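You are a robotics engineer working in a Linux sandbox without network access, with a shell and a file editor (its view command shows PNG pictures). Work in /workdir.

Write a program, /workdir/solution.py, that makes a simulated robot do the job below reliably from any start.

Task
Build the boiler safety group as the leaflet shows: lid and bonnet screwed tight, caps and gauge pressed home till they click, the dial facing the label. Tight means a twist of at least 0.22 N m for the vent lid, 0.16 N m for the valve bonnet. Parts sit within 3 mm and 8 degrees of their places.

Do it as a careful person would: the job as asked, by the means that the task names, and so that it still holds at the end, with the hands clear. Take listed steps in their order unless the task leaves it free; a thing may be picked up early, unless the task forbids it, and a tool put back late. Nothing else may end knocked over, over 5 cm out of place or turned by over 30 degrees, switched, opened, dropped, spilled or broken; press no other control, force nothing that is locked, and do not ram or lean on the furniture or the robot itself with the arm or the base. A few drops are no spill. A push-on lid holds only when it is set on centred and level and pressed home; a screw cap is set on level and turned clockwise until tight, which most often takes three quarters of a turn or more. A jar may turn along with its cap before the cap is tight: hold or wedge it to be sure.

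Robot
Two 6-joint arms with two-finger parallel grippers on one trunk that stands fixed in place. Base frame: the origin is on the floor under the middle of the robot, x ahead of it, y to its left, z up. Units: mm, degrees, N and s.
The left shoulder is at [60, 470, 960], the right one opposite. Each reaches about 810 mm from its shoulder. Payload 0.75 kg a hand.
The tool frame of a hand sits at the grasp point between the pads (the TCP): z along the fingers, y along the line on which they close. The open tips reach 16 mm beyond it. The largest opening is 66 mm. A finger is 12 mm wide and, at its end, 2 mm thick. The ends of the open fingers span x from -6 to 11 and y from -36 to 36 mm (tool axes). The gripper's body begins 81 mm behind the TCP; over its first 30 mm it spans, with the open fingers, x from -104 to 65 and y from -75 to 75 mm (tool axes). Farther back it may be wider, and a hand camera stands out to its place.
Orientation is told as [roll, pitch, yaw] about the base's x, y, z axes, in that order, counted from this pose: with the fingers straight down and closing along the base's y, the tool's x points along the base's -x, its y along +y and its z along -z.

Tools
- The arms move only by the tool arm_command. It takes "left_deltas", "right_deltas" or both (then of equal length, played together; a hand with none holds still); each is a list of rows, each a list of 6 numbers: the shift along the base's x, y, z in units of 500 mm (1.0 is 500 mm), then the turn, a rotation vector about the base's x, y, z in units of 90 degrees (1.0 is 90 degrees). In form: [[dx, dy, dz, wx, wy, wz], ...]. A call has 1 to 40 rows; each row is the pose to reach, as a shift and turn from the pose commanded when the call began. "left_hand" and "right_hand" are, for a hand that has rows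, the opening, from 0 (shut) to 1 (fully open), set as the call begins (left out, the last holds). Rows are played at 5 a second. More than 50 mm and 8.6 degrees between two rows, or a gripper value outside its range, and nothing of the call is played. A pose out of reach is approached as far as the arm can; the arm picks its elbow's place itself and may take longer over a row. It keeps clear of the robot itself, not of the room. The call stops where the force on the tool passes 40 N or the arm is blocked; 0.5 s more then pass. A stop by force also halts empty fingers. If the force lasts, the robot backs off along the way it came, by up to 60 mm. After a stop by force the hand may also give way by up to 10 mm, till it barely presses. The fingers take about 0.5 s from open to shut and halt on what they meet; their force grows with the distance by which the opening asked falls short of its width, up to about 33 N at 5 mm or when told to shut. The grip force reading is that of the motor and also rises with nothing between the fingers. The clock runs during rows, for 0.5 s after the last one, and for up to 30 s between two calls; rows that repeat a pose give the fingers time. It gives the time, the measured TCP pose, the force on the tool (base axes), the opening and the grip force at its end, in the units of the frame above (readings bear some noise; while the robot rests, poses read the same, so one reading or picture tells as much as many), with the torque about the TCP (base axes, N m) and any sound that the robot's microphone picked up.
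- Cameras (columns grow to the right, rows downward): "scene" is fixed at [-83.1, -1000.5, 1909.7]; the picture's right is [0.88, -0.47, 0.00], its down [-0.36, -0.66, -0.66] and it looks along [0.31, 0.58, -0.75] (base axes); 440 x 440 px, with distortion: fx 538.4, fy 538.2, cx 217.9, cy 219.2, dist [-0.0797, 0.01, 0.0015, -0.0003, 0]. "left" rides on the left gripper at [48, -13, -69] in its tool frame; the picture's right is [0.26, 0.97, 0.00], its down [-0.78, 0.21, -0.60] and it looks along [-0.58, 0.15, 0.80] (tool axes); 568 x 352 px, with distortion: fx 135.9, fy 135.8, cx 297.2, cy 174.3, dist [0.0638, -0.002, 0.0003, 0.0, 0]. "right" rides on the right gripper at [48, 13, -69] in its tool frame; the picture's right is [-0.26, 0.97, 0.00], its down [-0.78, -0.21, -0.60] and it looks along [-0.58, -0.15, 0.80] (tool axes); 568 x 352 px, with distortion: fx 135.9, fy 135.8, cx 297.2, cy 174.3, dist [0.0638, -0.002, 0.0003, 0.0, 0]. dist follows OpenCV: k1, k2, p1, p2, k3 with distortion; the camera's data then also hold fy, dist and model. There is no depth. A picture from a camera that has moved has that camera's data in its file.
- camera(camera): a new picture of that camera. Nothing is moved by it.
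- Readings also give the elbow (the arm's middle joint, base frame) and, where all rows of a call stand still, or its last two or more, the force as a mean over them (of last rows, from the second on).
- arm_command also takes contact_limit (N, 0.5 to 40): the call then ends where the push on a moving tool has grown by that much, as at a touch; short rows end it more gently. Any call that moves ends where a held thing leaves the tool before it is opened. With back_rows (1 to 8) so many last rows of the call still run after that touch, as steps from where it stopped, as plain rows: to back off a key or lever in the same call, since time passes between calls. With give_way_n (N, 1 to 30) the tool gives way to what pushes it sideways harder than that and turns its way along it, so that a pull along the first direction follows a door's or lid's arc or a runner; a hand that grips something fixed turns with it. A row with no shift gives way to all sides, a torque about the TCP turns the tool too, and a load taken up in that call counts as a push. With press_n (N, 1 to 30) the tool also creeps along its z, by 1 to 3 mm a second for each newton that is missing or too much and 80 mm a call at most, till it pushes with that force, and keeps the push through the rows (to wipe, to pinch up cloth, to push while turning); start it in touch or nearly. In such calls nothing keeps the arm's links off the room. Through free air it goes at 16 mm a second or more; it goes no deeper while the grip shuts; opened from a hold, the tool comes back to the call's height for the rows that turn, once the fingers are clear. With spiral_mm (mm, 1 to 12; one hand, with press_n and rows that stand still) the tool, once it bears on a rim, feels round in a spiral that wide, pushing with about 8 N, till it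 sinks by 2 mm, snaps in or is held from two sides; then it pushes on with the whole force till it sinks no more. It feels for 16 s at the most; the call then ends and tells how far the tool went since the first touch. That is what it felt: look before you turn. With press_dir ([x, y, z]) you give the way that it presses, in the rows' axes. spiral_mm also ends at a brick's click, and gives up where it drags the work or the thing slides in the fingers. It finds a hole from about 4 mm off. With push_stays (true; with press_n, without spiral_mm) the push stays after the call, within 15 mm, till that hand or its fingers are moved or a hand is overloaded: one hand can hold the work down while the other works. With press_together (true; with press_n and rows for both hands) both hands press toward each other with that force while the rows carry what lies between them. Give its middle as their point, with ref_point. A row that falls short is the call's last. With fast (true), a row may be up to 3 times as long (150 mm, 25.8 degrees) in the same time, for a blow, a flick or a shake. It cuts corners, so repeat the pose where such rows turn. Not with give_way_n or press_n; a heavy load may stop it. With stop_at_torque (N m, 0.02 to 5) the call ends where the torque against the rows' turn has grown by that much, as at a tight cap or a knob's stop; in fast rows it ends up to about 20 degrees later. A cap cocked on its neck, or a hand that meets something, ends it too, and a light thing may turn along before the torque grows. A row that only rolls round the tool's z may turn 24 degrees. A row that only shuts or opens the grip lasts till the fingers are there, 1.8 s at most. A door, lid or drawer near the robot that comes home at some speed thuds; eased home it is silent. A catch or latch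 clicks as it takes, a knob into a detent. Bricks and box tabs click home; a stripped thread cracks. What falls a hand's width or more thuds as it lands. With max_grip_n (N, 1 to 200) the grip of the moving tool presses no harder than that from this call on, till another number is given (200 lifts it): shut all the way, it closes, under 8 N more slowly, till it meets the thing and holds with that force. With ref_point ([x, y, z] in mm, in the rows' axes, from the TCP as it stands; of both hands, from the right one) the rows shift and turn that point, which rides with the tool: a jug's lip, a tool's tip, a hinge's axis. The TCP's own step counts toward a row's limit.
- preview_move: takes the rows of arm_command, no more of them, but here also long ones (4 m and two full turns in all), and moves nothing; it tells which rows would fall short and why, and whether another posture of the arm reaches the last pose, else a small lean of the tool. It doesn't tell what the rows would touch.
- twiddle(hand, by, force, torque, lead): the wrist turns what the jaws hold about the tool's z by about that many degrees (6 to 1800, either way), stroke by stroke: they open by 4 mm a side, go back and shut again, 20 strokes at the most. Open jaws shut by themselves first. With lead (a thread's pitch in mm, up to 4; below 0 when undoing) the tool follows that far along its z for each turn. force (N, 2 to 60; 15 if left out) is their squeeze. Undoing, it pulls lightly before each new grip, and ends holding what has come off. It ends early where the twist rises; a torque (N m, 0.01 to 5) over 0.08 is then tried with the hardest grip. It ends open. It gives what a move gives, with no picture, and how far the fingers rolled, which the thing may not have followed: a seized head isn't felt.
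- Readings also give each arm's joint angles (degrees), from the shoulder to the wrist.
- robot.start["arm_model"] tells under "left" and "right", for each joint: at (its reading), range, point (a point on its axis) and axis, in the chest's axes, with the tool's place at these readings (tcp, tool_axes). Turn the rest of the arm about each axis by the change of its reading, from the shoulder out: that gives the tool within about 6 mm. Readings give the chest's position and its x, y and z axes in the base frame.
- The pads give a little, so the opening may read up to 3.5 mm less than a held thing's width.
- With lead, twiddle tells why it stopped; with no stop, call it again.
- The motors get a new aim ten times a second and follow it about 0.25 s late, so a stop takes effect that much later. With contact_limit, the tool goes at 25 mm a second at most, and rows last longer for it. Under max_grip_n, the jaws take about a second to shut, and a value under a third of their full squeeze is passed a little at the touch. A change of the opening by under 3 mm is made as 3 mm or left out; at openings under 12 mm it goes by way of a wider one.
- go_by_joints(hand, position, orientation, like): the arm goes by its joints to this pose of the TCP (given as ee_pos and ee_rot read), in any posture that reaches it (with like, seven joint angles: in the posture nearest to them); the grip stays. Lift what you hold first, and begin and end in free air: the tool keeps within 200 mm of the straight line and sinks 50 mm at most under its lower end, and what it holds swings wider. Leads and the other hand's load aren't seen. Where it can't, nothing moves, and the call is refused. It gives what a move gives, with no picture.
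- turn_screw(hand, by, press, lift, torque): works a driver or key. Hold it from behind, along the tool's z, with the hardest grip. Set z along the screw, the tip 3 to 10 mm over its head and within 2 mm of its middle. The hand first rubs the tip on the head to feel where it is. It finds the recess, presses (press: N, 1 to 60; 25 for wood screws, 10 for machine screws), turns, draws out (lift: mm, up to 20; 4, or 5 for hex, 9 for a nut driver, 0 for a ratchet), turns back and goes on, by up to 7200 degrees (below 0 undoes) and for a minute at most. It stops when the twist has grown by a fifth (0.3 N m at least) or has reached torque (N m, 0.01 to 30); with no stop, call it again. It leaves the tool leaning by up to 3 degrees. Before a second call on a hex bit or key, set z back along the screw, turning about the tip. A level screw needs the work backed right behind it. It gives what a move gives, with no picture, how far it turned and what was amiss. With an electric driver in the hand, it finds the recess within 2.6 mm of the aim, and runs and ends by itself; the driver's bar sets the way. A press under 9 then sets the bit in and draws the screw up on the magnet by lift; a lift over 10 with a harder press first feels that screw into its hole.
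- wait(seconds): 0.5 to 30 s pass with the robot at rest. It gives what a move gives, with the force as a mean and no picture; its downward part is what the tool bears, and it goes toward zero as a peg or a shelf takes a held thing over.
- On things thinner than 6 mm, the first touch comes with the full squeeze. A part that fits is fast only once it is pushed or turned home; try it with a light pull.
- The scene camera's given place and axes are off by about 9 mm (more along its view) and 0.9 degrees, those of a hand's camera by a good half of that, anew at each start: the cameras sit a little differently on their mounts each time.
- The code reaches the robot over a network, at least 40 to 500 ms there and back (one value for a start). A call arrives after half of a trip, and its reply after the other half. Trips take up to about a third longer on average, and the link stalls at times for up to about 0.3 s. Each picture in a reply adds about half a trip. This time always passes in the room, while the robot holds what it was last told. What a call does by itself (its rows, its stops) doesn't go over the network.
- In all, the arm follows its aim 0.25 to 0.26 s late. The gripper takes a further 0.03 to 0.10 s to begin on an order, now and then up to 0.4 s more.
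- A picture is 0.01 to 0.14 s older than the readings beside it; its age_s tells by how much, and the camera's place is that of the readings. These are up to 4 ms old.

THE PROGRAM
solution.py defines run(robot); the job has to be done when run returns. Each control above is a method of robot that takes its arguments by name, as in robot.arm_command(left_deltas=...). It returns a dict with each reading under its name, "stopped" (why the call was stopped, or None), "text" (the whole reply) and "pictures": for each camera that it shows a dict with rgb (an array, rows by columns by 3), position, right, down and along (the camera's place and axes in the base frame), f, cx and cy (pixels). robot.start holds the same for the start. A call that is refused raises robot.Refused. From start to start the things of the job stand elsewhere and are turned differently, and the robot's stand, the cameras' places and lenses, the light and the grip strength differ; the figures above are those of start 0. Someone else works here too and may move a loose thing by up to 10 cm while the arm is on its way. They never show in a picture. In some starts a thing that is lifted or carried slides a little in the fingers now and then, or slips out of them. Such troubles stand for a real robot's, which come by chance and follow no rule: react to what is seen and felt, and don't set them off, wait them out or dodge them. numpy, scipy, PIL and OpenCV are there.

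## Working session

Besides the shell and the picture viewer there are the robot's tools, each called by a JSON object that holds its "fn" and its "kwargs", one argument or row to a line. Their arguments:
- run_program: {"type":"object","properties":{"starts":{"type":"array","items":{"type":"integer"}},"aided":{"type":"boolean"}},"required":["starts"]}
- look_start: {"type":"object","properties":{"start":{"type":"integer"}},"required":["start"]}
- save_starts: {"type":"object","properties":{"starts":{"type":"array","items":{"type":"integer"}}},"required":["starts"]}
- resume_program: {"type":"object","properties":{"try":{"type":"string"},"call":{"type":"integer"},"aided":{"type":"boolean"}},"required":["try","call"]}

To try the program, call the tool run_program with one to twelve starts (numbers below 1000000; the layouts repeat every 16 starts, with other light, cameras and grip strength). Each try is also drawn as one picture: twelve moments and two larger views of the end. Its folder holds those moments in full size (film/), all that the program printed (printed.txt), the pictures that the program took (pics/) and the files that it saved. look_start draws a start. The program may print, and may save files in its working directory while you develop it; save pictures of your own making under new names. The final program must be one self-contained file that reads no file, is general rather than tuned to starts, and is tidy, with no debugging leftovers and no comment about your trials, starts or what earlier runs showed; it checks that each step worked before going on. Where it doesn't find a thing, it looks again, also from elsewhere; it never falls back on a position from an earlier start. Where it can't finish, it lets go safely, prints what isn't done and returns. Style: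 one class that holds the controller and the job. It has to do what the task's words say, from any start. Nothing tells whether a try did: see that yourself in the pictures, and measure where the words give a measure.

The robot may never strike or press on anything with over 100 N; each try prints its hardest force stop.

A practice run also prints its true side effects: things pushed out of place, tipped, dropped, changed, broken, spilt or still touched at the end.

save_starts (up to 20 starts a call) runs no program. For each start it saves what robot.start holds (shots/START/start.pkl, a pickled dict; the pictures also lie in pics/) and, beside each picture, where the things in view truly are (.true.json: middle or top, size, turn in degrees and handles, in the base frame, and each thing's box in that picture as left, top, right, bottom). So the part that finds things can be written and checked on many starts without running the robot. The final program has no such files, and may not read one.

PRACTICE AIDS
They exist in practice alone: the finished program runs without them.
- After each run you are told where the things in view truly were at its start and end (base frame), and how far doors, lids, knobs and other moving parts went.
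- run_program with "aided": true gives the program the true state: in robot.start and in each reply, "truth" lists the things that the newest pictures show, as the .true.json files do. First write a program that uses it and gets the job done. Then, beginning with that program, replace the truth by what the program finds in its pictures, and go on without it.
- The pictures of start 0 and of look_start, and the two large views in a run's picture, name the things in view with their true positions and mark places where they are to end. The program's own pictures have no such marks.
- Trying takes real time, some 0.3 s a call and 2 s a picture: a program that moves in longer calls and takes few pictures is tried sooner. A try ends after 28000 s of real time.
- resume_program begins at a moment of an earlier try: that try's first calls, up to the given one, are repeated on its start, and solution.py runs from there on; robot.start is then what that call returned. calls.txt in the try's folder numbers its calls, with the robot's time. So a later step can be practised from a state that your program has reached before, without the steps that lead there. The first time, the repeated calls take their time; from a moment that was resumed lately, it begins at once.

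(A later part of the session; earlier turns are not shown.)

```bash
cd /workdir; cat src/n_job.py
```

```text
    # ------------------------------------------------------------------------------------------ handling parts

    @staticmethod
    def way_out(tool):
        """The steepest way up that runs along the pads."""
        return unit(Z - tool[2, 1] * tool[:3, 1])

    def take(self, part, move):
        """Grips a part as planned, after a last look at it, and lifts it."""
        arm, part.pose = move.arm, move.start
        goal = part.pose @ invert(move.grip)
        away = self.way_out(goal)
        self.make_way(arm)
        self.travel(arm, pose(40 * away) @ goal, opening=self.opened(move.width), max_grip_n=part.squeeze)
        view = self.look(arm)
        score = self.refine(part, [view])
        self.note('take', part, arm.side, 'w', move.width, 'cost %.0f' % move.cost, 'lean %.0f' % angle_between(goal[:3, 2], -Z), move.final, 'score %.2f' % score, gap(part.pose, move.start)[:3], views=[view])
        if score < .3:
            raise Trouble(f'the {part.name} is no longer where it was')
        goal = part.pose @ invert(move.grip)
        if not self.slide(arm, pose(6 * away) @ goal, step=10, contact_limit=20):
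            raise Trouble(f'the hand met something on its way to the {part.name}')
        self.steer(arm, pose(6 * away) @ goal, 0 * Z, 1, 3)
        self.steer(arm, goal, 0 * Z, 1.3, 3)
        before = self.tool(arm)
        self.set_fingers(arm, 0, rows=6)
        self.note('shut', part, gap(before, goal)[:3], gap(self.tool(arm), before)[:3], arm.opening)
        if not -5 < arm.opening - move.width < 3:
            self.set_fingers(arm, self.opened(move.width))
            raise Trouble(f'the fingers missed the {part.name}')
        tool, held = self.tool(arm), invert(move.grip)
        grip = invert(tool) @ part.pose @ held
        grip = nudge(grip, np.r_[-grip[1, 3] * Y, swing(grip[:3, 1], Y)])
        arm.load, part.grip, part.width = part, grip @ move.grip, move.width
        self.slide(arm, rise(30) @ tool, step=10)

    def both_views(self, arm):
        return [self.look(eye) for eye in (arm, self.watcher) if eye]

    def check_load(self, arm):
        """Measures how the part sits in the fingers, and tells how well it shows. It is taken to have slid only if
        that fits clearly better."""
        views, part = self.both_views(arm), arm.load
        tool, world, fits = self.tool(arm), self.world(), []
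        start = part.pose
        for shift, angle, radii in ((1, 2, (3, 2, 2)), (5, 12, (12, 8, 6, 4, 3, 2, 2))):
            part.pose = start
            spread = hinged(variance([shift, .5, shift], [.7, angle, .7]), tool[:3, :3], start[:3, 3] - tool[:3, 3])
            fits.append(fit_body(part, views, world, spread, radii))
        fit = fits[int(fits[1].support > fits[0].support + .1)]
        part.pose, part.grip = fit.pose, invert(tool) @ fit.pose
        self.note('load', part, *[(gap(invert(tool) @ f.pose, invert(tool) @ start)[[0, 1, 2, 4]], round(f.support, 2), f.count) for f in fits], views=views)
        return fit.support

    def foot(self, arm):
        """Where the held part's lower end is, seen from the stand."""
        return (invert(self.stand.pose) @ self.tool(arm) @ arm.load.grip)[:3, 3]

    def let_go(self, arm):
        part, tool = arm.load, self.tool(arm)
        part.pose, part.grip, arm.load = tool @ part.grip, None, None
        self.set_fingers(arm, self.opened(part.width), rows=3)
        self.slide(arm, pose(45 * self.way_out(tool)) @ tool, step=12)

    def set_down(self, arm, frame):
        """Leaves the held part on the board."""
        part = arm.load
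        self.travel(arm, rise(25) @ frame @ invert(part.grip))
        self.check_load(arm)
        self.slide(arm, rise(7) @ frame @ invert(part.grip), step=8)
        self.slide(arm, rise(-4) @ frame @ invert(part.grip), step=3, free=False)
        self.let_go(arm)
        part.pose = pose(np.r_[part.pose[:2, 3], frame[2, 3]], frame[:3, :3])

    def upright(self, arm, place, yaw):
        """The tool pose that has the held part upright at a place on the stand."""
        return self.stand.pose @ pose(place) @ spin(2, yaw) @ invert(arm.load.grip)

    def lower(self, arm, site, yaw, start, end, enough):
        """Lowers the held part in short moves. Returns whether its foot got below the height that is enough."""
        for height in np.linspace(start, end, int(np.ceil((start - end) / 12)) + 1)[1:]:
            self.slide(arm, self.upright(arm, site + height * Z, yaw), step=3, free=False)
            self.note('lower', arm.load, height, self.foot(arm) - site, arm.force.round())
            if self.foot(arm)[2] > max(height + 5, enough):
                return False
        return self.foot(arm)[2] < enough

    def insert(self, arm, step, end):
        """Carries the held part to its site and lowers it into place. Where it catches, it is measured and tried again."""
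        part, yaw, height = arm.load, heading((invert(self.stand.pose) @ end)[:3, 0]), end[2, 3]
        above, planned = step.site + (step.mouth + 5) * Z, part.grip
        self.travel(arm, self.upright(arm, above + 20 * Z, yaw))
        self.watch(arm, carry(self.stand.pose, above + 5 * Z))
        self.check_load(arm)
        step.reached = True
        for aside in PECKS:
            self.slide(arm, self.upright(arm, above + 3 * Z, yaw), step=6)
            self.check_load(arm)
            slid = abs(gap(part.grip, planned))
            if (slid[3:].max() > 8 or slid[:3].max() > 6) and not self.has_room(arm, self.upright(arm, step.site + height * Z, yaw)):
                raise Trouble(f'the {part.name} has slid in the fingers')
            self.steer(arm, self.upright(arm, above + aside, yaw), part.grip[:3, 3], .7)
            self.note('aimed', arm.load, self.foot(arm) - step.site)
            if self.lower(arm, step.site + aside, yaw, above[2], min(height - 2, step.mouth - 8), min(height + 3, step.mouth - 3)):
                return
        raise Trouble(f'the {part.name} does not go in')

    def has_room(self, arm, tool):
        return np.isfinite(self.rate(arm, rise(2) @ tool[None], np.array([arm.load.width]), self.obstacles(arm.load))[0])

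    def push_down(self, arm, force, **options):
        """Pushes straight down from where the tool is."""
        joints = self.joints_near(arm, rise(-1) @ self.tool(arm))
        self.follow(arm, joints[None], hold=4, free=False, push=force, **options)

    def press_home(self, arm, clicks):
        """Pushes harder and harder till one click more than the given number has been heard."""
        for force in (6, 10, 14, 18, 23, 28, 34):
            if self.clicks > clicks:
                break
            self.push_down(arm, force)
            self.note('press', arm.load, force, self.foot(arm), arm.force.round(), self.clicks - clicks)
        self.follow(arm, arm.joints[None], free=False)
        self.stand_pushed = True
        return self.clicks > clicks

    def is_seated(self, step, views, height):
        """Fits a part on the stand to the pictures, and tells whether it sits at its site with its foot that low."""
        part, seat, fits = step.part, pose(step.site + height * Z), []
        part.seat, before = None, part.pose
        for lift in (0, 4, 8, 12):
            part.pose = self.stand.pose @ rise(lift) @ seat
            fits.append(fit_body(part, views, self.world(), variance([.7, .7, 3], [2.5, 2.5, 5]), (4, 3, 2, 2)))
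        fit = max(fits, key=lambda fit: fit.support)
        part.pose, miss = fit.pose, gap(invert(self.stand.pose) @ fit.pose, seat)
        self.note('seat', part, *[(f.pose[2, 3].round(1), round(f.support, 2), f.count) for f in fits], miss, views=views)
        if fit.support < .25:
            part.pose = before
        elif np.hypot(*miss[:2]) < 4 and miss[2] < 2.8 and np.linalg.norm(miss[3:]) < 7:
            part.seat = seat
        return part.seat is not None

    def inspect(self, step):
        """Pictures of a site from two sides."""
        place = carry(self.stand.pose, step.site + (step.home + step.part.height - 10) * Z)
        return [self.look_at(self.nearest_arm(place), place, 150, turned, 50) for turned in (-40, 40)]

    # ------------------------------------------------------------------------------------------------ screwing

    @staticmethod
    def on_arc(place, azimuth, lean):
        return aim(place, azimuth, lean) @ pose((-2.4, 0, -6))

    def widest_arc(self, part, place, width):
        """The arm, the lean and the azimuths between which a cap can be turned farthest in one stroke."""
        maps, arcs = self.obstacles(part), []
        for arm in self.arms:
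            azimuths = self.outward(arm, place) + np.arange(150, -151, -5.)
            for lean in range(0, 50, 5):
                cost = self.rate(arm, self.on_arc(place, azimuths, lean), np.full(len(azimuths), width), maps)
                for count in range(8, 30, 3):
                    costs = np.lib.stride_tricks.sliding_window_view(cost, count).mean(1)
                    arcs.append((5 * count - .5 * lean - 6 * costs.min(), arm, lean, azimuths[costs.argmin():][:count]))
        worth, *best = max(arcs, key=lambda arc: arc[0])
        if not np.isfinite(worth):
            raise Trouble(f'no hand has room to turn the {part.name}')
        return best

    def stroke(self, arm, place, azimuths, lean, **options):
        """Moves the tool round a place. Returns whether it came through."""
        path = self.joints_near(arm, self.on_arc(carry(self.stand.pose, place), azimuths, lean))
        return self.follow(arm, self.paced(arm, path, 20, 6), **options)

    def tighten(self, arm, place, azimuths, lean, twist):
        """Turns in small steps till the twist is well past what is asked, or the fingers slide under more than that."""
        felt = []
        for azimuth in azimuths[1:10, None]:
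            self.stroke(arm, place, azimuth, lean, free=False)
            felt.append(arm.twist)
            if arm.twist > 2 * twist + .1:
                break
        self.note('tighten', None, felt)
        return max(felt) > 2 * twist + .1 or np.median(felt[-4:]) > twist + .12

    def screw(self, step):
        """Turns a cap clockwise, stroke by stroke, till it is tight."""
        part, (height, width) = step.part, step.part.waist
        place, opening, stiff = step.site + (step.home + height + 2) * Z, width + 16, False
        arm, lean, azimuths = self.widest_arc(part, carry(self.stand.pose, place), width)

        def start():
            return self.on_arc(carry(self.stand.pose, place), azimuths[0], lean)
        self.make_way(arm)
        self.travel(arm, rise(40) @ start(), opening=opening, max_grip_n=200)
        self.look(arm)
        if not self.slide(arm, start(), step=10, contact_limit=20):
            raise Trouble(f'the hand met something on its way to the {part.name}')
        for _ in range(8 + 300 // len(azimuths)):
            self.steer(arm, start(), np.array([2.4, 0, 6]), 1, 2)
            self.set_fingers(arm, 0, rows=4)
            if not -5 < arm.opening - width < 3:
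                raise Trouble(f'the fingers missed the {part.name}')
            before, tight = self.tool(arm), False
            if stiff:
                stiff, tight = False, self.tighten(arm, place, azimuths, lean, step.twist)
            else:
                stiff = not self.stroke(arm, place, azimuths[1:], lean, free=False, stop_at_torque=.2)
            turned = -gap(self.tool(arm), before)[5]
            step.turned += turned
            self.note('stroke', part, arm.side, lean, turned, step.turned, arm.twist, arm.force.round(), stiff, tight)
            self.set_fingers(arm, opening)
            if tight:
                self.slide(arm, rise(40) @ self.tool(arm), step=12)
                self.stand_pushed = True
                return
            self.stroke(arm, place + 2 * Z, azimuths[azimuths >= min(azimuths[0] - turned, azimuths[0])][::-1], lean)
        raise Trouble(f'the {part.name} does not get tight')

    # ------------------------------------------------------------------------------------------------- the job

    def goals(self, step):
        """The poses in which a part may be let go at its site. One that only lies there may drop the last bit."""
        heights = np.arange(step.rest, step.mouth - 5, 4)[:5 if step.rest == step.home else 1]
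        height, yaw = mesh(heights, np.arange(0, 360 if step.part.round else 1, 10)).T
        return self.stand.pose @ pose(step.site + height[:, None] * Z) @ spin(2, yaw)

    def fetch(self, step):
        """Gets a part into a hand, in a grip that suits its site, by way of stopovers if need be."""
        for _ in range(5):
            self.find(step.part)
            move = self.plan(step.part, self.goals(step))
            self.take(step.part, move)
            if move.final:
                return move
            if move.end[2, 3] > step.home:
                self.insert(move.arm, step, move.end)
                self.let_go(move.arm)
            else:
                self.set_down(move.arm, move.end)
        raise Trouble(f'the {step.part.name} can not be turned the right way')

    def set_on(self, step):
        """Sets a part on its site, presses it home if it is a push fit, and gives pictures of it."""
        move = self.fetch(step)
        clicks = self.clicks
        self.insert(move.arm, step, move.end)
        step.clicked = step.pushed and self.press_home(move.arm, clicks)
        self.let_go(move.arm)
        if step.pushed and not step.clicked:
            raise Trouble(f'the {step.part.name} did not click')
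        return self.both_views(move.arm) if self.watcher else self.inspect(step)

    def fit(self, step):
        """Does one step of the leaflet, or what is left of it."""
        name, height = step.part.name, step.rest if step.twist else step.home
        placed = step.clicked if step.pushed else step.reached
        if not (placed and self.is_seated(step, self.inspect(step), height)):
            if not self.is_seated(step, self.set_on(step), height):
                raise Trouble(f'the {name} does not sit right')
        if step.twist:
            self.screw(step)
            if not self.is_seated(step, self.inspect(step), step.home):
                raise Trouble(f'the {name} is not screwed down')
        step.done = True

    def put_away(self, arm):
        """Leaves the held part on a free patch of the board."""
        part = arm.load
        poses = np.concatenate([self.equivalents(part, frame) for frame in self.stopovers(part)])
        poses = poses[poses[:, 2, 3] < 40]
        maps, widths = self.obstacles(part), np.full(len(poses), part.width)
        for drop in range(0, 40, 4):
            cost = self.rate(arm, rise(drop) @ poses @ invert(part.grip), widths, maps)
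            if np.isfinite(cost.min()):
                break
        self.set_down(arm, poses[cost.argmin()])
        next(step for step in self.steps if step.part is part).reached = False

    def free_hands(self):
        """Empties both hands after a trouble and takes them clear of the work."""
        self.stand_pushed = True
        for arm in self.arms:
            tool = self.tool(arm)
            if arm.load and arm.opening < 2.5:
                part, arm.load = arm.load, None
                part.lost_at, part.pose, part.grip = tool[:3, 3], None, None
            if not arm.load:
                self.set_fingers(arm, arm.opening + 10)
            if tool[2, 3] < 180:
                self.slide(arm, rise(30) @ tool, step=10)
        for arm in self.arms:
            if arm.load:
                self.make_way(arm)
                self.put_away(arm)

    def attempt(self, work, tries):
        """Tries a piece of work till it succeeds, freeing the hands after each trouble."""
        for count in range(tries):
            try:
                if count:
                    self.free_hands()
                work()
                return True
            except Trouble as trouble:
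                print(f'Trouble: {trouble}.')
                self.note('TROUBLE', None, str(trouble))
        return False

    def finish(self):
        self.free_hands()
        for arm in self.arms:
            self.park(arm)

    def build(self):
        if self.attempt(self.find_bearings, 2):
            self.survey()
            for step in self.steps:
                if not self.attempt(lambda: self.fit(step), 7):
                    break
        self.attempt(self.finish, 3)
        left = [step.part.name for step in self.steps if not step.done]
        print('Not fitted: ' + ', '.join(left) + '.' if left else 'The safety group is built.')
```

```bash
cd /workdir; cat src/a_math.py src/d_parts.py
```

```text
"""Builds the boiler safety group with two arms and their hand cameras.

Units are mm, degrees and N. Poses are 4 x 4 matrices. The work frame has its origin on the kit board under the
middle of the stand, x away from the label, y toward the vent and z up.
"""
from types import SimpleNamespace as Item

import cv2
import numpy as np
from scipy.spatial.distance import cdist
from scipy.spatial.transform import Rotation

X, Y, Z = np.eye(3)


# ---------------------------------------------------------------------------------------------------- poses

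def unit(v):
    return v / np.maximum(np.linalg.norm(v, axis=-1, keepdims=True), 1e-12)


def pose(place=(0, 0, 0), axes=np.eye(3)):
    place, axes = np.asarray(place, float), np.asarray(axes, float)
    out = np.zeros(np.broadcast_shapes(place.shape[:-1], axes.shape[:-2]) + (4, 4))
    out[..., :3, :3], out[..., :3, 3], out[..., 3, 3] = axes, place, 1
    return out


def turn(vector):
    """Rotation matrices of rotation vectors."""
    vector = np.array(vector, float)
    return Rotation.from_rotvec(vector.reshape(-1, 3), degrees=True).as_matrix().reshape(vector.shape + (3,))


def spin(axis, angle):
    """The pose that is turned about the x, y or z axis (0, 1, 2)."""
    angle = np.radians(angle)
    i, j = (axis + 1) % 3, (axis + 2) % 3
    out = pose(np.zeros(np.shape(angle) + (3,)))
    out[..., i, i] = out[..., j, j] = np.cos(angle)
    out[..., j, i], out[..., i, j] = np.sin(angle), -np.sin(angle)
    return out


def rise(height):
    return pose(np.multiply.outer(height, Z))


def invert(frame):
    axes = frame[..., :3, :3].swapaxes(-1, -2)
    return pose(-(axes @ frame[..., :3, 3:])[..., 0], axes)


def carry(frame, points):
    return points @ frame[..., :3, :3].swapaxes(-1, -2) + (frame[..., None, :3, 3] if np.ndim(points) > 1
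                                                           else frame[..., :3, 3])


def nudge(frame, step):
    """Shifts a pose by step[:3] and turns it about its origin by step[3:]."""
    step = np.asarray(step, float)
    return pose(frame[..., :3, 3] + step[..., :3], turn(step[..., 3:]) @ frame[..., :3, :3])


def gap(goal, start):
    """The step that nudges start onto goal."""
    rotation = goal[..., :3, :3] @ start[..., :3, :3].swapaxes(-1, -2)
    vector = Rotation.from_matrix(rotation.reshape(-1, 3, 3)).as_rotvec(degrees=True)
    return np.concatenate([goal[..., :3, 3] - start[..., :3, 3], vector.reshape(rotation.shape[:-1])], -1)


def angle_between(a, b):
    return np.degrees(np.arccos(np.clip(np.sum(unit(a) * unit(b), -1), -1, 1)))


def swing(a, b):
    """The shortest rotation vector that takes direction a to direction b."""
    return unit(np.cross(a, b) + 1e-9 * X) * angle_between(a, b)[..., None]


def heading(v):
    return np.degrees(np.arctan2(v[..., 1], v[..., 0]))


def wrap(angle):
    return (angle + 180) % 360 - 180


def mesh(*ranges):
    """All combinations of the given values, one per row."""
    return np.stack(np.meshgrid(*ranges, indexing='ij'), -1).reshape(-1, len(ranges)).astype(float)


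def aim(place, azimuth, lean):
    """A tool pose whose fingers point down, leaning toward the azimuth, with the camera on the low side."""
    return pose(place) @ spin(2, azimuth) @ spin(1, 180 - np.asarray(lean, float))


# ------------------------------------------------------------------------------------------------------ arms

SHOULDERS = {'left': np.array([60., 470, 960]), 'right': np.array([60., -470, 960])}
UPPER_ARM, ELBOW_BEND, FOREARM, HAND_LENGTH = 305.7, 11.3, 299.95, 199.8
JOINT_LOW = np.array([-150., -60, 31, -120, 6, -165])
JOINT_HIGH = np.array([150., 69.5, 150, 120, 115, 165])
JOINT_STIFFNESS = np.array([2.5, 4.9, 4.5, 1., 2.4, .7])
MAX_OPENING = 66.


def links(q, stretch=(0, 0)):
    """The frames of the six joints and of the tool, seen from the shoulder."""
    q, stretch = np.moveaxis(np.asarray(q, float), -1, 0), np.moveaxis(np.asarray(stretch, float), -1, 0)
    waist = spin(2, q[0])
    shoulder = waist @ spin(1, q[1] + ELBOW_BEND)
    elbow = shoulder @ rise(UPPER_ARM + stretch[0]) @ spin(1, q[2] - ELBOW_BEND)
    forearm = elbow @ rise(FOREARM + stretch[1]) @ spin(2, q[3])
    wrist = forearm @ spin(1, q[4])
    flange = wrist @ spin(2, q[5])
    return waist, shoulder, elbow, forearm, wrist, flange, flange @ rise(HAND_LENGTH)


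def joints_for(tool, stretch=(0, 0), least_bend=0):
    """Inverse of links, with the elbow up and the wrist bent down. What is out of reach is pulled in level."""
    upper, fore = UPPER_ARM + stretch[0], FOREARM + stretch[1]
    wrist = tool[..., :3, 3] - HAND_LENGTH * tool[..., :3, 2]
    cosine = np.clip((np.sum(wrist ** 2, -1) - upper ** 2 - fore ** 2) / (2 * upper * fore), -1, np.cos(np.radians(least_bend)))
    bend, span = np.arccos(cosine), np.sqrt(upper ** 2 + fore ** 2 + 2 * upper * fore * cosine)
    lean = np.arccos(np.clip(wrist[..., 2] / span, -1, 1)) - np.arctan2(fore * np.sin(bend), upper + fore * cosine)
    waist, lean, bend = heading(wrist), np.degrees(lean), np.degrees(bend)
    rest = spin(1, -lean - bend) @ spin(2, -waist) @ tool
    return np.stack([waist, lean - ELBOW_BEND, bend + ELBOW_BEND, heading(rest[..., :3, 2]),
                     angle_between(rest[..., :3, 2], Z), heading(rest[..., 2, :3] * [-1, 1, 1])], -1)


def joint_room(q):
    """Degrees left to the nearest joint limit."""
    return np.minimum(q - JOINT_LOW, JOINT_HIGH - q).min(-1)


def joint_torques(q, force, place):
    """Torques (N m) at the joints of a force that acts at a place seen from the shoulder."""
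    return np.stack([np.sum(frame[..., :3, axis] * np.cross(place - frame[..., :3, 3], force), -1) / 1000
                     for frame, axis in zip(links(q), (2, 1, 1, 2, 1, 2))], -1)


def joint_sag(q):
    """Degrees by which the joints hang under their command."""
    frames = links(q)
    hand = joint_torques(q, -8.8 * Z, carry(frames[5], 75 * Z))
    forearm = joint_torques(q, -7.4 * Z, carry(frames[2], 150 * Z)) * [1, 1, 1, 0, 0, 0]
    upper = joint_torques(q, -7.8 * Z, carry(frames[1], 215 * Z)) * [1, 1, 0, 0, 0, 0]
    return (hand + forearm + upper) * [0, .14, .13, 1., .38, 0]


def joint_play(q):
    """Degrees by which friction holds each moving joint behind its command."""
    return np.array([.13, .1, .25, .2, .25, .08]) + abs(joint_sag(q)) * [0, .62, 0, 0, 0, 0]


# An arm's errors: joint zeros (6), shoulder place and turn (6), link lengths (2), tool place and turn (6).
ARM_ERROR_SPREAD = np.array([1, .6, .6, 2.5, 1.8, 3, 5, 4, 2, .25, .25, .25, 1.2, 1.2, .7, .7, .7, .2, .2, .2])


def arm_frames(side, errors, layout):
    """The shoulder in the work frame and the true tool in the read one. The layout is the stand's x, y, z, yaw."""
    work = pose(layout[..., :3]) @ spin(2, layout[..., 3])
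    return invert(work) @ nudge(pose(SHOULDERS[side]), errors[..., 6:12]), nudge(np.eye(4), errors[..., 14:])


def true_tool(side, q, errors, layout):
    shoulder, tool = arm_frames(side, errors, layout)
    return shoulder @ links(q + errors[..., :6], errors[..., 12:14])[-1] @ tool


# ----------------------------------------------------------------------------------------------------- parts

# Places on the pads (in the tool frame) that may meet a part, and how much each is disliked.
PAD_SPOTS = np.array([[2.4, 0, 0, 0], [2.4, 0, 6, .7], [2.4, 0, 10.5, 2], [2.4, 0, 14, 5], [5.5, 0, 14.3, 6],
                      [-.7, 0, 14.3, 6]])


def touches(solid, points):
    """Which sets of points reach into a solid."""
    local = abs(carry(invert(solid.pose), points))
    if solid.round:
        local[..., :2] = np.hypot(local[..., :1], local[..., 1:2])
    return np.all(local < solid.half, -1).any(-1)


def grips_on(holds, solids):
    """Every pose of a part in the tool frame. A hold is a frame whose y is the closing line, a width and a cost."""
    pitch, spot = mesh(np.arange(-180, 180, 5), range(len(PAD_SPOTS))).T
    spots, rows = PAD_SPOTS[spot.astype(int)], []
    for frame, width, cost in holds:
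        tools = frame @ aim(0 * Z, 0, pitch) @ pose(-spots[:, :3])
        fingers = carry(tools, finger_points(width + 5, -40))
        free = ~np.any([touches(solid, fingers) for solid in solids], 0)
        rows.append((invert(tools[free]), np.full(free.sum(), width), cost + spots[free, 3]))
    poses, widths, costs = map(np.concatenate, zip(*rows))
    return Item(pose=poses, width=widths, cost=costs)


def corners(solid):
    """Points that span a solid."""
    ring = spin(2, np.arange(0, 360, 30.))[:, :3, 0] if solid.round else mesh([-1, 1], [-1, 1], [0])
    return carry(solid.pose, np.vstack([ring - Z, ring + Z]) * solid.half)


def make_parts():
    """The kit's parts. Each has its origin in the middle of its lower end and its axis along z."""
    def part(name, height, area, tilts, holds, solids, squeeze=200, round=True):
        hull = np.vstack([corners(solid) for solid in solids])
        return Item(name=name, height=height, area=area, tilts=tilts, solids=solids, grips=grips_on(holds, solids), hull=hull,
                    size=np.linalg.norm(hull - height / 2 * Z, axis=1).max(), squeeze=squeeze, round=round,
                    waist=(holds[0][0][2, 3], holds[0][1]), pose=None, grip=None, seat=None, lost_at=0 * Z)

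    def across(height, width, cost=0):
        return rise(height), width, cost

    def end_to_end(height):
        return rise(height / 2) @ spin(0, 90), height, 15
    return [
        part('float', 48, 1200, (0, 90), [across(23, 33.2), across(41, 11.6, 1)],
             [disc('white', 16.6, 1, 28), disc('white', 15.5, 0, 29.5), disc('white', 5.8, 29, 47),
              disc('white', 4.5, 29, 48)]),
        part('fibre washer', 3, 550, (0,), [across(1.8, 50)], [disc('fibre', 25, 0, 3, bore=21.4)], squeeze=8),
        part('vent lid', 32, 2000, (0, 90), [across(13, 50.2)],
             [disc('brass', 25.1, 0, 20.7), disc('brass', 23.5, 0, 22.3), disc('brass', 4.5, 19, 31),
              disc('brass', 3.5, 19, 32)]),
        part('vent cap', 15, 280, (0, 90), [across(8.5, 16.4)], [disc('black', 8.2, 0, 13.5), disc('black', 7, 0, 15)]),
        part('valve spindle', 60, 450, (0, 97), [across(48, 6)],
             [disc('brass', 10, 2, 4.8), disc('brass', 3, 4, 59.6), disc('black', 9.8, 0, 2)]),
        part('spring', 34, 450, (0, 90), [across(24, 14.6)], [disc('steel', 7.3, 1, 33)]),
        part('spring collar', 9, 300, (0, 90), [across(5, 18.8)], [disc('brass', 9.4, 0, 9)]),
        part('valve bonnet', 52, 1600, (0, 93), [across(30, 34.6), across(19, 34.6, 3), across(37, 34.6, 3), across(7, 37.4, 8), across(47, 14, 14), end_to_end(52)],
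             [disc('black', 18.7, 0, 13.5), disc('black', 17.3, 13, 41.6), disc('black', 7, 40, 52)]),
        part('valve cap', 18, 800, (0, 90), [across(10, 30.2)], [disc('red', 15.1, 0, 16.3), disc('red', 13.5, 0, 18)]),
        part('pressure gauge', 73, 1900, (0, 90, -90),
             [(pose((aside, 0, 48)) @ spin(0, roll + flip), 49.6, (roll / 20) ** 2 + 3 * abs(aside))
              for aside in (0, -5, 5) for roll in range(-70, 71, 10) for flip in (0, 180)]
             + [(rise(48) @ spin(2, side), 23.6, 0) for side in (-90, 90)]
             + [(rise(6.5) @ spin(2, roll), 10, 25) for roll in range(0, 360, 15)],
             [disc('black', 24.8, -9, 9, 48 * Z, 0), disc('black', 22.4, 0, 11.6, 48 * Z, 0),
              disc('steel', 25, -12, -9, 48 * Z, 0), block('brass', (-6.2, -6.2, 13.3), (6.2, 6.2, 25)),
              disc('brass', 5, .5, 13.3)], round=False)]


# The leaflet's order: each part's site, and the height of its foot at the mouth, when set on and when home.
STEPS = (('float', VENT, 100.5, 60, 60), ('fibre washer', VENT, 100.5, 88, 88), ('vent lid', VENT, 100.5, 95, 91),
         ('vent cap', VENT, 123, 116, 114), ('valve spindle', VALVE, 90, 66, 66), ('spring', VALVE, 126, 72, 72),
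         ('spring collar', VALVE, 126, 106, 106), ('valve bonnet', VALVE, 126, 83, 78), ('valve cap', VALVE, 130, 122.5, 120.7),
         ('pressure gauge', SOCKET, 72, 62, 59))
TWISTS = {'vent lid': .22, 'valve bonnet': .16}
PUSH_FITS = ('vent cap', 'valve cap', 'pressure gauge')
PECKS = np.array([[0, 0, 0], [0, 0, 0], [1, 0, 0], [-1, 0, 0], [0, 1, 0], [0, -1, 0], [0, 0, 0], [1.2, 1.2, 0],
                  [-1.2, -1.2, 0], [1.2, -1.2, 0], [-1.2, 1.2, 0]])


# ------------------------------------------------------------------------------------------- room for the hand

MAP_CORNER, MAP_SHAPE, MAP_STEP = np.array([-330., -680]), (380, 680), 2.
NEIGHBOURS = Item(pose=np.eye(4), solids=[block('room', (100, 478, 0), (215, 680, 62))])


def heights(bodies):
    """A map of the highest point above each place, with the leaflet as a slope behind the board."""
    places = MAP_CORNER + MAP_STEP * mesh(*map(np.arange, MAP_SHAPE)).reshape(*MAP_SHAPE, 2)
    top = np.float32(np.where(abs(places[..., 1] - 40) < 310, np.clip((places[..., 0] - 225) / .36, -60, 260), -60))
    for body in bodies:
        for solid in body.solids:
            frame = body.pose @ solid.pose
            reach = abs(frame[:2, :3]) @ solid.half
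            low, high = np.maximum((frame[:2, 3] + [-reach, reach] - MAP_CORNER) // MAP_STEP, 0).astype(int)
            window = np.s_[low[0]:high[0] + 2, low[1]:high[1] + 2]
            starts = np.insert(places[window], 2, 400, -1)
            if starts.size:
                depth = cast([Item(pose=body.pose, solids=[solid])], starts, -Z)[0]
                top[window] = np.maximum(top[window], 400 - depth.reshape(starts.shape[:2]))
    return top


def widened(top, margin):
    size = 2 * round(margin / MAP_STEP) + 1
    return cv2.dilate(top, cv2.getStructuringElement(cv2.MORPH_ELLIPSE, (size, size)))


def headroom(top, points):
    """How far the lowest of each set of points lies above the map."""
    cells = np.clip(np.rint((points[..., :2] - MAP_CORNER) / MAP_STEP).astype(int), 0, np.subtract(MAP_SHAPE, 1))
    return (points[..., 2] - top[cells[..., 0], cells[..., 1]]).min(-1)


def finger_points(opening, reach=-60):
    """Points on both fingers, up to the given z of the tool, for each of several openings."""
    z, share_x, share_y, side = mesh([z for z in (16, 11, 5, -2, -10, -18, -27, -37, -48, -60) if z >= reach],
                                     [0, .33, .67, 1], [0, 1], [-1, 1]).T
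    back, front, inner, outer = (np.interp(-z, -FINGER[:, 0], column) for column in FINGER.T[1:])
    points = np.c_[back + share_x * (front - back), side * (inner + share_y * (outer - inner)), z]
    return points + np.multiply.outer(np.asarray(opening) / 2, side[:, None] * Y)


def hand_points(sign):
    """Points on the rail, the camera, its housing and the wrist."""
    return np.vstack([mesh([-25, 4, 33], np.linspace(-76, 76, 11), [-81, -111]),
                      mesh([44, 68], np.array([-2, -26]) * sign, [-68, -92]),
                      mesh([-112, -92, -71, -50], [-28, -9, 9, 28], [-92, -118, -145]),
                      mesh([-40, 40], [-30, 0, 30], [-130, -160, -190, -220, -245])])
```

```bash
cd /workdir; cat src/l_find.py src/m_plan.py src/e_find.py
```

```text
    # ------------------------------------------------------------------------------------------- finding parts

    def others(self, part):
        return [body for body in self.world()[1:] if body is not part]

    def coloured(self, views):
        for view in views:
            if view.shares is None:
                view.shares = material_shares(view, self.world()[:2] + self.fitted())
        return views

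    def nearest_arm(self, place):
        return min(self.arms, key=lambda arm: np.linalg.norm(place - self.shoulder(arm)))

    def spot(self, part, views, mistakes=()):
        """Takes the best match in the pictures as a part's rough pose, but none that has proved wrong."""
        for score, frame in candidates(self.coloured(views), part, self.others(part)):
            part.pose = frame
            if score > .25 and all(np.linalg.norm(middle_of(part) - place) > 20 for place in mistakes):
                return True
        part.pose = None
        return False

    def survey(self):
        """Finds each part roughly, the distinct ones first, so that they are not taken for the others."""
        for name in ('fibre washer', 'valve cap', 'vent lid', 'pressure gauge', 'valve bonnet', 'float',
                     'valve spindle', 'spring', 'spring collar', 'vent cap'):
            self.spot(self.parts[name], self.views)

    def search(self, part, near, mistakes):
        """Looks over the bench for a part, starting from the given place."""
        places = np.vstack([near * [1, 1, 0], mesh([-110, 20, 140], [-430, -290, -150, 0, 150, 290, 430], [0])])
        for turned in (0, 50):
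            for place in sorted(places, key=lambda place: np.linalg.norm(place - near)):
                arm = self.nearest_arm(place)
                if self.spot(part, [self.look_at(arm, place, 250, turned * arm.sign)], mistakes):
                    return
        raise Trouble(f'the {part.name} is nowhere to be seen')

    def refine(self, part, views):
        """Fits a resting part to the pictures, both level on the floor and free, and tells how well it matches."""
        start, middle, found = part.pose, middle_of(part), []
        tilt = angle_between(start[:3, 2], Z)
        lever, tries = start[:3, 3] - middle, []
        for rest in {abs(rest) for rest in part.tilts if abs(abs(rest) - tilt) < 12}:
            axes = turn(unit(np.cross(Z, start[:3, 2]) + 1e-9 * X) * (rest - tilt)) @ start[:3, :3]
            part.pose = pose(middle, axes) @ rise(-part.height / 2)
            tries.append((rise(floor_at(middle) - lowest_of(part)) @ part.pose, variance([2.5, 2.5, .3], [.7, .7, 5]), 0))
        if len(views) > 1 or not tries or abs(tries[0][0][2, 3] - start[2, 3]) > 2 or abs(rest - tilt) > 3:
            spread = variance(3, 7) if len(views) > 1 else variance([2, 2, .7], [1.5, 1.5, 3])
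            tries.append((start, spread, .05 if on_step(middle, part.size) else .12))
        for part.pose, spread, doubt in tries:
            fit = fit_body(part, views, self.world(), hinged(spread, np.eye(3), lever), (5, 4, 3, 2, 2))
            frame, middles = pose(-middle_of(part)) @ part.pose, middle_of(part) + mesh([-.5, .5], [-.5, .5], [0])
            cover = np.mean([silhouette_scores(view, part, frame[None], middles).max() for view in self.coloured(views)])
            found.append(((cover + fit.support - doubt) / 2, part.pose))
        score, part.pose = max(found, key=lambda pair: pair[0])
        return score

    def find(self, part):
        """Measures a loose part's pose from close by, from two sides."""
        mistakes, place = [], part.lost_at
        for _ in range(6):
            if part.pose is None:
                self.search(part, place, mistakes)
            place = middle_of(part)
            views = [self.look_at(self.nearest_arm(place), place, 150, turned, 25) for turned in (-40, 40)]
            found = [(self.refine(part, views), part.pose)]
            for _, part.pose in candidates(views, part, self.others(part))[:4]:
                found.append((self.refine(part, views), part.pose))
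            score, part.pose = max(found, key=lambda pair: pair[0])
            self.note('find', part, [round(s, 2) for s, _ in found], views=views)
            if score > .38 and np.linalg.norm(middle_of(part) - place) < 30:
                return
            mistakes.append(place)
            self.spot(part, views[-1:], mistakes)
        raise Trouble(f'the {part.name} could not be made out')

    # ------------------------------------------------------------------------------------------------ planning

    def obstacles(self, but):
        """Height maps of everything but a part, widened by three margins."""
        top = heights([BOARD, NEIGHBOURS] + self.others(but))
        return [widened(top, margin) for margin in (2, 6, 10)]

    def rate(self, arm, tools, widths, maps):
        """How awkward it is to open the fingers at each tool pose and rise from it; infinite where it can't be."""
        cost = np.full(len(tools), np.inf)
        fit = np.flatnonzero((tools[:, 2, 2] < -np.cos(np.radians(61))) & (abs(tools[:, 2, 1]) < .6))
        for lift in (25, 0):
            joints = self.joints_at(arm, rise(lift) @ tools[fit]) if len(fit) else np.zeros((0, 6))
            fit, joints = fit[joint_room(joints) > 1], joints[joint_room(joints) > 1]
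        for share in np.array_split(np.arange(len(fit)), len(fit) // 2000 + 1):
            q, tool, width = joints[share], tools[fit[share]], widths[fit[share]]
            fingers = carry(tool, np.hstack([finger_points(self.opened(width)), finger_points(width, 0)]))
            tight, loose = headroom(maps[0], fingers), headroom(maps[1], fingers)
            near, far = (headroom(top, carry(tool, hand_points(arm.sign))) for top in maps[1:])
            lean = np.degrees(np.arctan2(-tool[:, 2, 0], -tool[:, 2, 2]))
            cost[fit[share]] = (np.where((tight > .7) & (near > 4), 0, np.inf) + 4 * (loose < .7)
                                + np.maximum(4 - tight, 0) + .25 * np.clip(20 - far, 0, 60)
                                + .1 * np.maximum(11 - joint_room(q), 0) ** 2 + .2 * np.maximum(40 - q[:, 4], 0)
                                + .1 * np.maximum(65 - q[:, 2], 0) + ((lean - 12) / 20) ** 2 + 30 * abs(tool[:, 2, 1]))
        return cost

    @staticmethod
    def opened(width):
        return np.minimum(width + 13, MAX_OPENING)

    @staticmethod
    def equivalents(part, frame):
        """The poses that look the same as the given one."""
        if not part.round:
            return frame[None]
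        level = heading(frame[2, :2]) if abs(frame[2, 2]) < .99 else 0
        return frame @ spin(2, level + np.arange(0, 360, 10.))

    def options(self, grips, poses, maps):
        """For each arm and grip, the cost of the best of the given part poses, and which one that is. The lower
        a pose, the better."""
        tools = (poses[:, None] @ invert(grips.pose)).reshape(-1, 4, 4)
        cost = np.array([self.rate(arm, tools, np.tile(grips.width, len(poses)), maps) for arm in self.arms])
        cost = cost.reshape(2, len(poses), -1) + .25 * (poses[:, 2, 3:] - poses[:, 2, 3].min())
        return cost.min(1), cost.argmin(1)

    def stopovers(self, part):
        """Poses in which a part can be left for a new grip: on free patches of the board, or in its socket."""
        top = heights([BOARD] + self.others(part))
        room = cv2.distanceTransform(np.uint8(abs(top) < .1), cv2.DIST_L2, 3) * MAP_STEP
        frames, yaws = [], np.arange(0, 360, 30.)
        for arm in self.arms:
            places = mesh(np.arange(-80, 100, 10), arm.sign * np.arange(150, 340, 10), [0])
            free = room[tuple(((places[:, :2] - MAP_CORNER) / MAP_STEP).astype(int).T)]
            reach = np.linalg.norm(places - self.shoulder(arm), axis=1)
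            place = places[np.argmax(np.minimum(free, part.size + 40) - .1 * abs(reach - 480))]
            for tilt in {0, part.tilts[-1]} if part.round else (np.copysign(90, -part.pose[2, 0] - .3),):
                turned = spin(2, yaws[:None if tilt else 1]) @ spin(1, tilt) @ rise(-part.height / 2)
                frames += list(pose(place - carry(turned[0], part.hull)[:, 2].min() * Z) @ turned)
        return frames + ([] if part.round else list(self.stand.pose @ pose(SOCKET + 62 * Z) @ spin(2, yaws)))

    def plan(self, part, goals):
        """The next move of a part: to one of the goal poses if any grip allows it, else to a stopover on the way."""
        maps, here = self.obstacles(part), self.equivalents(part, part.pose)
        start, first = self.options(part.grips, here, maps)
        usable = np.isfinite(start.min(0))
        if not usable.any():
            raise Trouble(f'neither hand can get at the {part.name}')
        grips, first, start = subset(part.grips, usable), first[:, usable], (start + part.grips.cost)[:, usable]
        stops, worth = [goals], np.zeros(1)
        rated = [self.options(grips, goals, maps)]
        if (start + rated[0][0]).min() > 45:
            stops += [self.equivalents(part, frame) for frame in self.stopovers(part)]
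            rated += [self.options(grips, poses, maps) for poses in stops[1:]]
            usual = subset(part.grips, part.grips.cost < 12)
            cost = np.array([self.options(usual, poses, maps)[0] for poses in stops])
            for _ in range(4):
                onward = (cost + worth[:, None, None]).min(0) + usual.cost
                worth = np.r_[0, 25 + (cost[1:] + onward).min((1, 2))]
        total = start + np.array([cost for cost, _ in rated]) + worth[:, None, None]
        stop, k, g = np.unravel_index(total.argmin(), total.shape)
        if not np.isfinite(total.min()):
            raise Trouble(f'neither hand can take the {part.name} where it has to go')
        return Item(arm=self.arms[k], grip=grips.pose[g], width=grips.width[g], start=here[first[k, g]],
                    end=stops[stop][rated[stop][1][k, g]], final=stop == 0, cost=total.min())
# --------------------------------------------------------------------------------------------- finding parts

def material_shares(view, known):
    """For each material, how surely each pixel shows it in front of the known bodies."""
    odds, eye = material_odds(view), view.camera[:3, 3]
    expected = cast(known, eye, view.arm.rays @ view.camera[:3, :3].T)[1].reshape(len(view.rgb) // 2, -1)
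    behind = odds['wood'] + odds['bench']
    for name, k in MATERIAL.items():
        behind += odds[name] * cv2.resize(cv2.dilate(np.float32(expected == k), np.ones((3, 3))), behind.shape[::-1])
    names = ('brass', 'white', 'black', 'red', 'fibre', 'steel')
    rivals = 2 * behind + .15 * sum(odds[name] for name in names)
    return {MATERIAL[name]: odds[name] / (.85 * odds[name] + rivals) * (1 - view.hidden) for name in names}


def patches(view, material):
    """The middle and the area (square mm) of each patch of a material within the workspace."""
    _, _, stats, middles = cv2.connectedComponentsWithStats(np.uint8(view.shares[material] > .5))
    eye, local = view.camera[:3, 3], sight_lines(view, np.nan_to_num(middles))
    rays = local @ view.camera[:3, :3].T
    depth = (10 - eye[2]) / np.minimum(rays[:, 2], -1e-3)
    places = eye + depth[:, None] * rays
    areas = stats[:, cv2.CC_STAT_AREA] * depth ** 2 / view.focal.prod() / np.linalg.norm(local, axis=1)
    keep = np.all((places[:, :2] > WORKSPACE[0]) & (places[:, :2] < WORKSPACE[1]), 1) & (unit(rays)[:, 2] < -.5)
    keep &= (stats[:, cv2.CC_STAT_AREA] > 8) & ~np.all(places[:, :2] > (90, 465), 1)
    return list(zip(places[keep], areas[keep]))


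def floor_at(places):
    """The height of the stand's plate, the washer's rails, the gauge's holder, the board or the bench."""
    x, y = places[..., 0], places[..., 1]
    return np.select([(abs(x) < 55) & (abs(y) < 120), (abs(x + 40) < 30) & (abs(y - 290) < 11),
                      (abs(x - 110) < 24) & (abs(y - 200) < 24), (abs(x - 30) < 150) & (abs(y) < 370)],
                     [PLATE_TOP, 8, 18, 0], BENCH_TOP)


def on_step(place, radius):
    """Whether the floor within a radius of a place is uneven."""
    around = place + radius * spin(2, np.arange(0, 360, 30.))[:, :3, 0]
    return np.ptp(floor_at(around)) > 1


def silhouette_scores(view, part, frames, middles):
    """How well a part, turned about its middle as each frame says, covers its own colours at each of the middles."""
    eye, centre = view.camera[:3, 3], middles.mean(0)
    ahead = unit(centre - eye)
    right = unit(np.cross(ahead, Z + .01 * X))
    step, axes = part.size / 17, np.array([np.cross(ahead, right), right])
    shifts = (middles - eye) @ axes.T / ((middles - eye) @ ahead)[:, None] * np.linalg.norm(centre - eye) / step
    spare = int(abs(shifts).max()) + 2
    window, inner = (centre + mesh(*[np.arange(-n, n + 1)] * 2).reshape(2 * n + 1, -1, 2) * step @ axes
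                     for n in (22 + spare, 22))
    shares = {solid.material: sample(view.shares[solid.material], project(view, window), outside=0)
              for solid in part.solids if solid.exact}
    back = invert(pose(centre) @ frames)
    rays = (inner - eye).reshape(-1, 3) @ back[:, :3, :3].swapaxes(1, 2)
    origins = np.broadcast_to(carry(back, eye)[:, None], rays.shape)
    drawn = cast([Item(pose=np.eye(4), solids=[solid]) for solid in part.solids], origins, rays)[2].reshape(-1, 45, 45)
    materials = np.array([solid.material for solid in part.solids] + [-1])
    margin, scores = np.ones((2 * int(np.clip(3.5 / step, 2, 4)) + 1,) * 2), []
    for labels in drawn:
        inside = np.float32(labels >= 0)
        ring = cv2.dilate(inside, margin) - inside
        weight = inside / (1 + cv2.distanceTransform(np.uint8(inside), cv2.DIST_L2, 3).clip(1.5, 6)) ** 2
        score = sum(cv2.matchTemplate(share, weight * (materials[labels] == k) / weight.sum() - ring / ring.sum(), cv2.TM_CCORR)
                    for k, share in shares.items())
        scores.append(sample(score, shifts[None, :, ::-1] + spare)[0])
    return np.array(scores)


def recognise(views, part, place):
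    """For each way in which a part may rest near a place, its best score and pose; the best of them first."""
    found, span = [], np.linspace(-1, 1, 23) * (.5 * part.size + 8)
    for tilt in part.tilts + (30,) * int(part.height < 20 and on_step(place, part.size)):
        frames = spin(2, np.arange(0, 360 if tilt or not part.round else 1, 10.)) @ spin(1, tilt) @ rise(-part.height / 2)
        middles = mesh(place[0] + span, place[1] + span, np.arange(-9, 12.1, 3))
        doubt = .005 * abs(middles[:, 2]) + .015 * (tilt != 0)
        middles[:, 2] += floor_at(middles) - carry(frames[0], part.hull)[:, 2].min()
        scores = np.mean([silhouette_scores(view, part, frames, middles) for view in views], 0) - doubt
        i, j = np.unravel_index(scores.argmax(), scores.shape)
        found.append((scores[i, j], pose(middles[j]) @ frames[i]))
    return sorted(found, key=lambda pair: -pair[0])


def clear_views(views, place, radius, others):
    """The views that show a place with nothing else in the way, the nearest and steepest first."""
    def clear(view):
        eye = view.camera[:3, 3]
        reach, _, body = cast(others, eye, place - eye)
        return (in_sight(view, place + mesh([-radius, radius], [-radius, radius], [0])).all()
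                and unit(place - eye)[2] < -.45 and (body[0] < 0 or reach[0] > 1 + radius / np.linalg.norm(place - eye)))
    return sorted(filter(clear, views), key=lambda view: np.sum((view.camera[:3, 3] - place) ** 2 * [2, 2, 1]))


def candidates(views, part, others):
    """Scores and poses of everything in the pictures that might be the part, the best first."""
    places, found = [], []
    spots = [(np.linalg.norm(place - view.camera[:3, 3]), place) for view in views
             for place, area in patches(view, part.solids[0].material) if .3 < area / part.area < 3]
    for _, place in sorted(spots, key=lambda pair: pair[0]):
        if all(np.linalg.norm(place - other) > .5 * part.size + 10 for other in places):
            shown = clear_views(views, place, .6 * part.size, others)[:3]
            if shown:
                places.append(place)
                for score, frame in recognise(shown, part, place):
                    middle = carry(frame, part.height / 2 * Z)
                    if cast(others, middle * [1, 1, 0] + 200 * Z, -Z)[0][0] > 199 - max(floor_at(middle), 0):
                        found.append((score - .1 * (len(shown) < 2), frame))
    return sorted(found, key=lambda pair: -pair[0])


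def fit_body(body, views, world, spread, radii=(5, 3, 2)):
    """Moves a body till its edges fit the pictures. The spread is that of a turn about its origin."""
    def measure(frame, radius):
        body.pose, found = frame, []
        for k, view in enumerate(views):
            edges = contour(view, body, world, 1.5)
            swelling, aiming = np.full(len(edges.point), .3), np.kron(np.eye(len(views))[k], .3 * edges.across)
            found.append((np.c_[edge_motion(edges, frame[:3, 3]), swelling, aiming], *find_edges(view, edges, radius)))
        return map(np.concatenate, zip(*found))
    fit = align(body.pose, spread, measure, radii)
    body.pose = fit.pose
    return fit


def middle_of(part):
    return carry(part.pose, part.height / 2 * Z)


def lowest_of(part):
    return carry(part.pose, part.hull)[:, 2].min()
```

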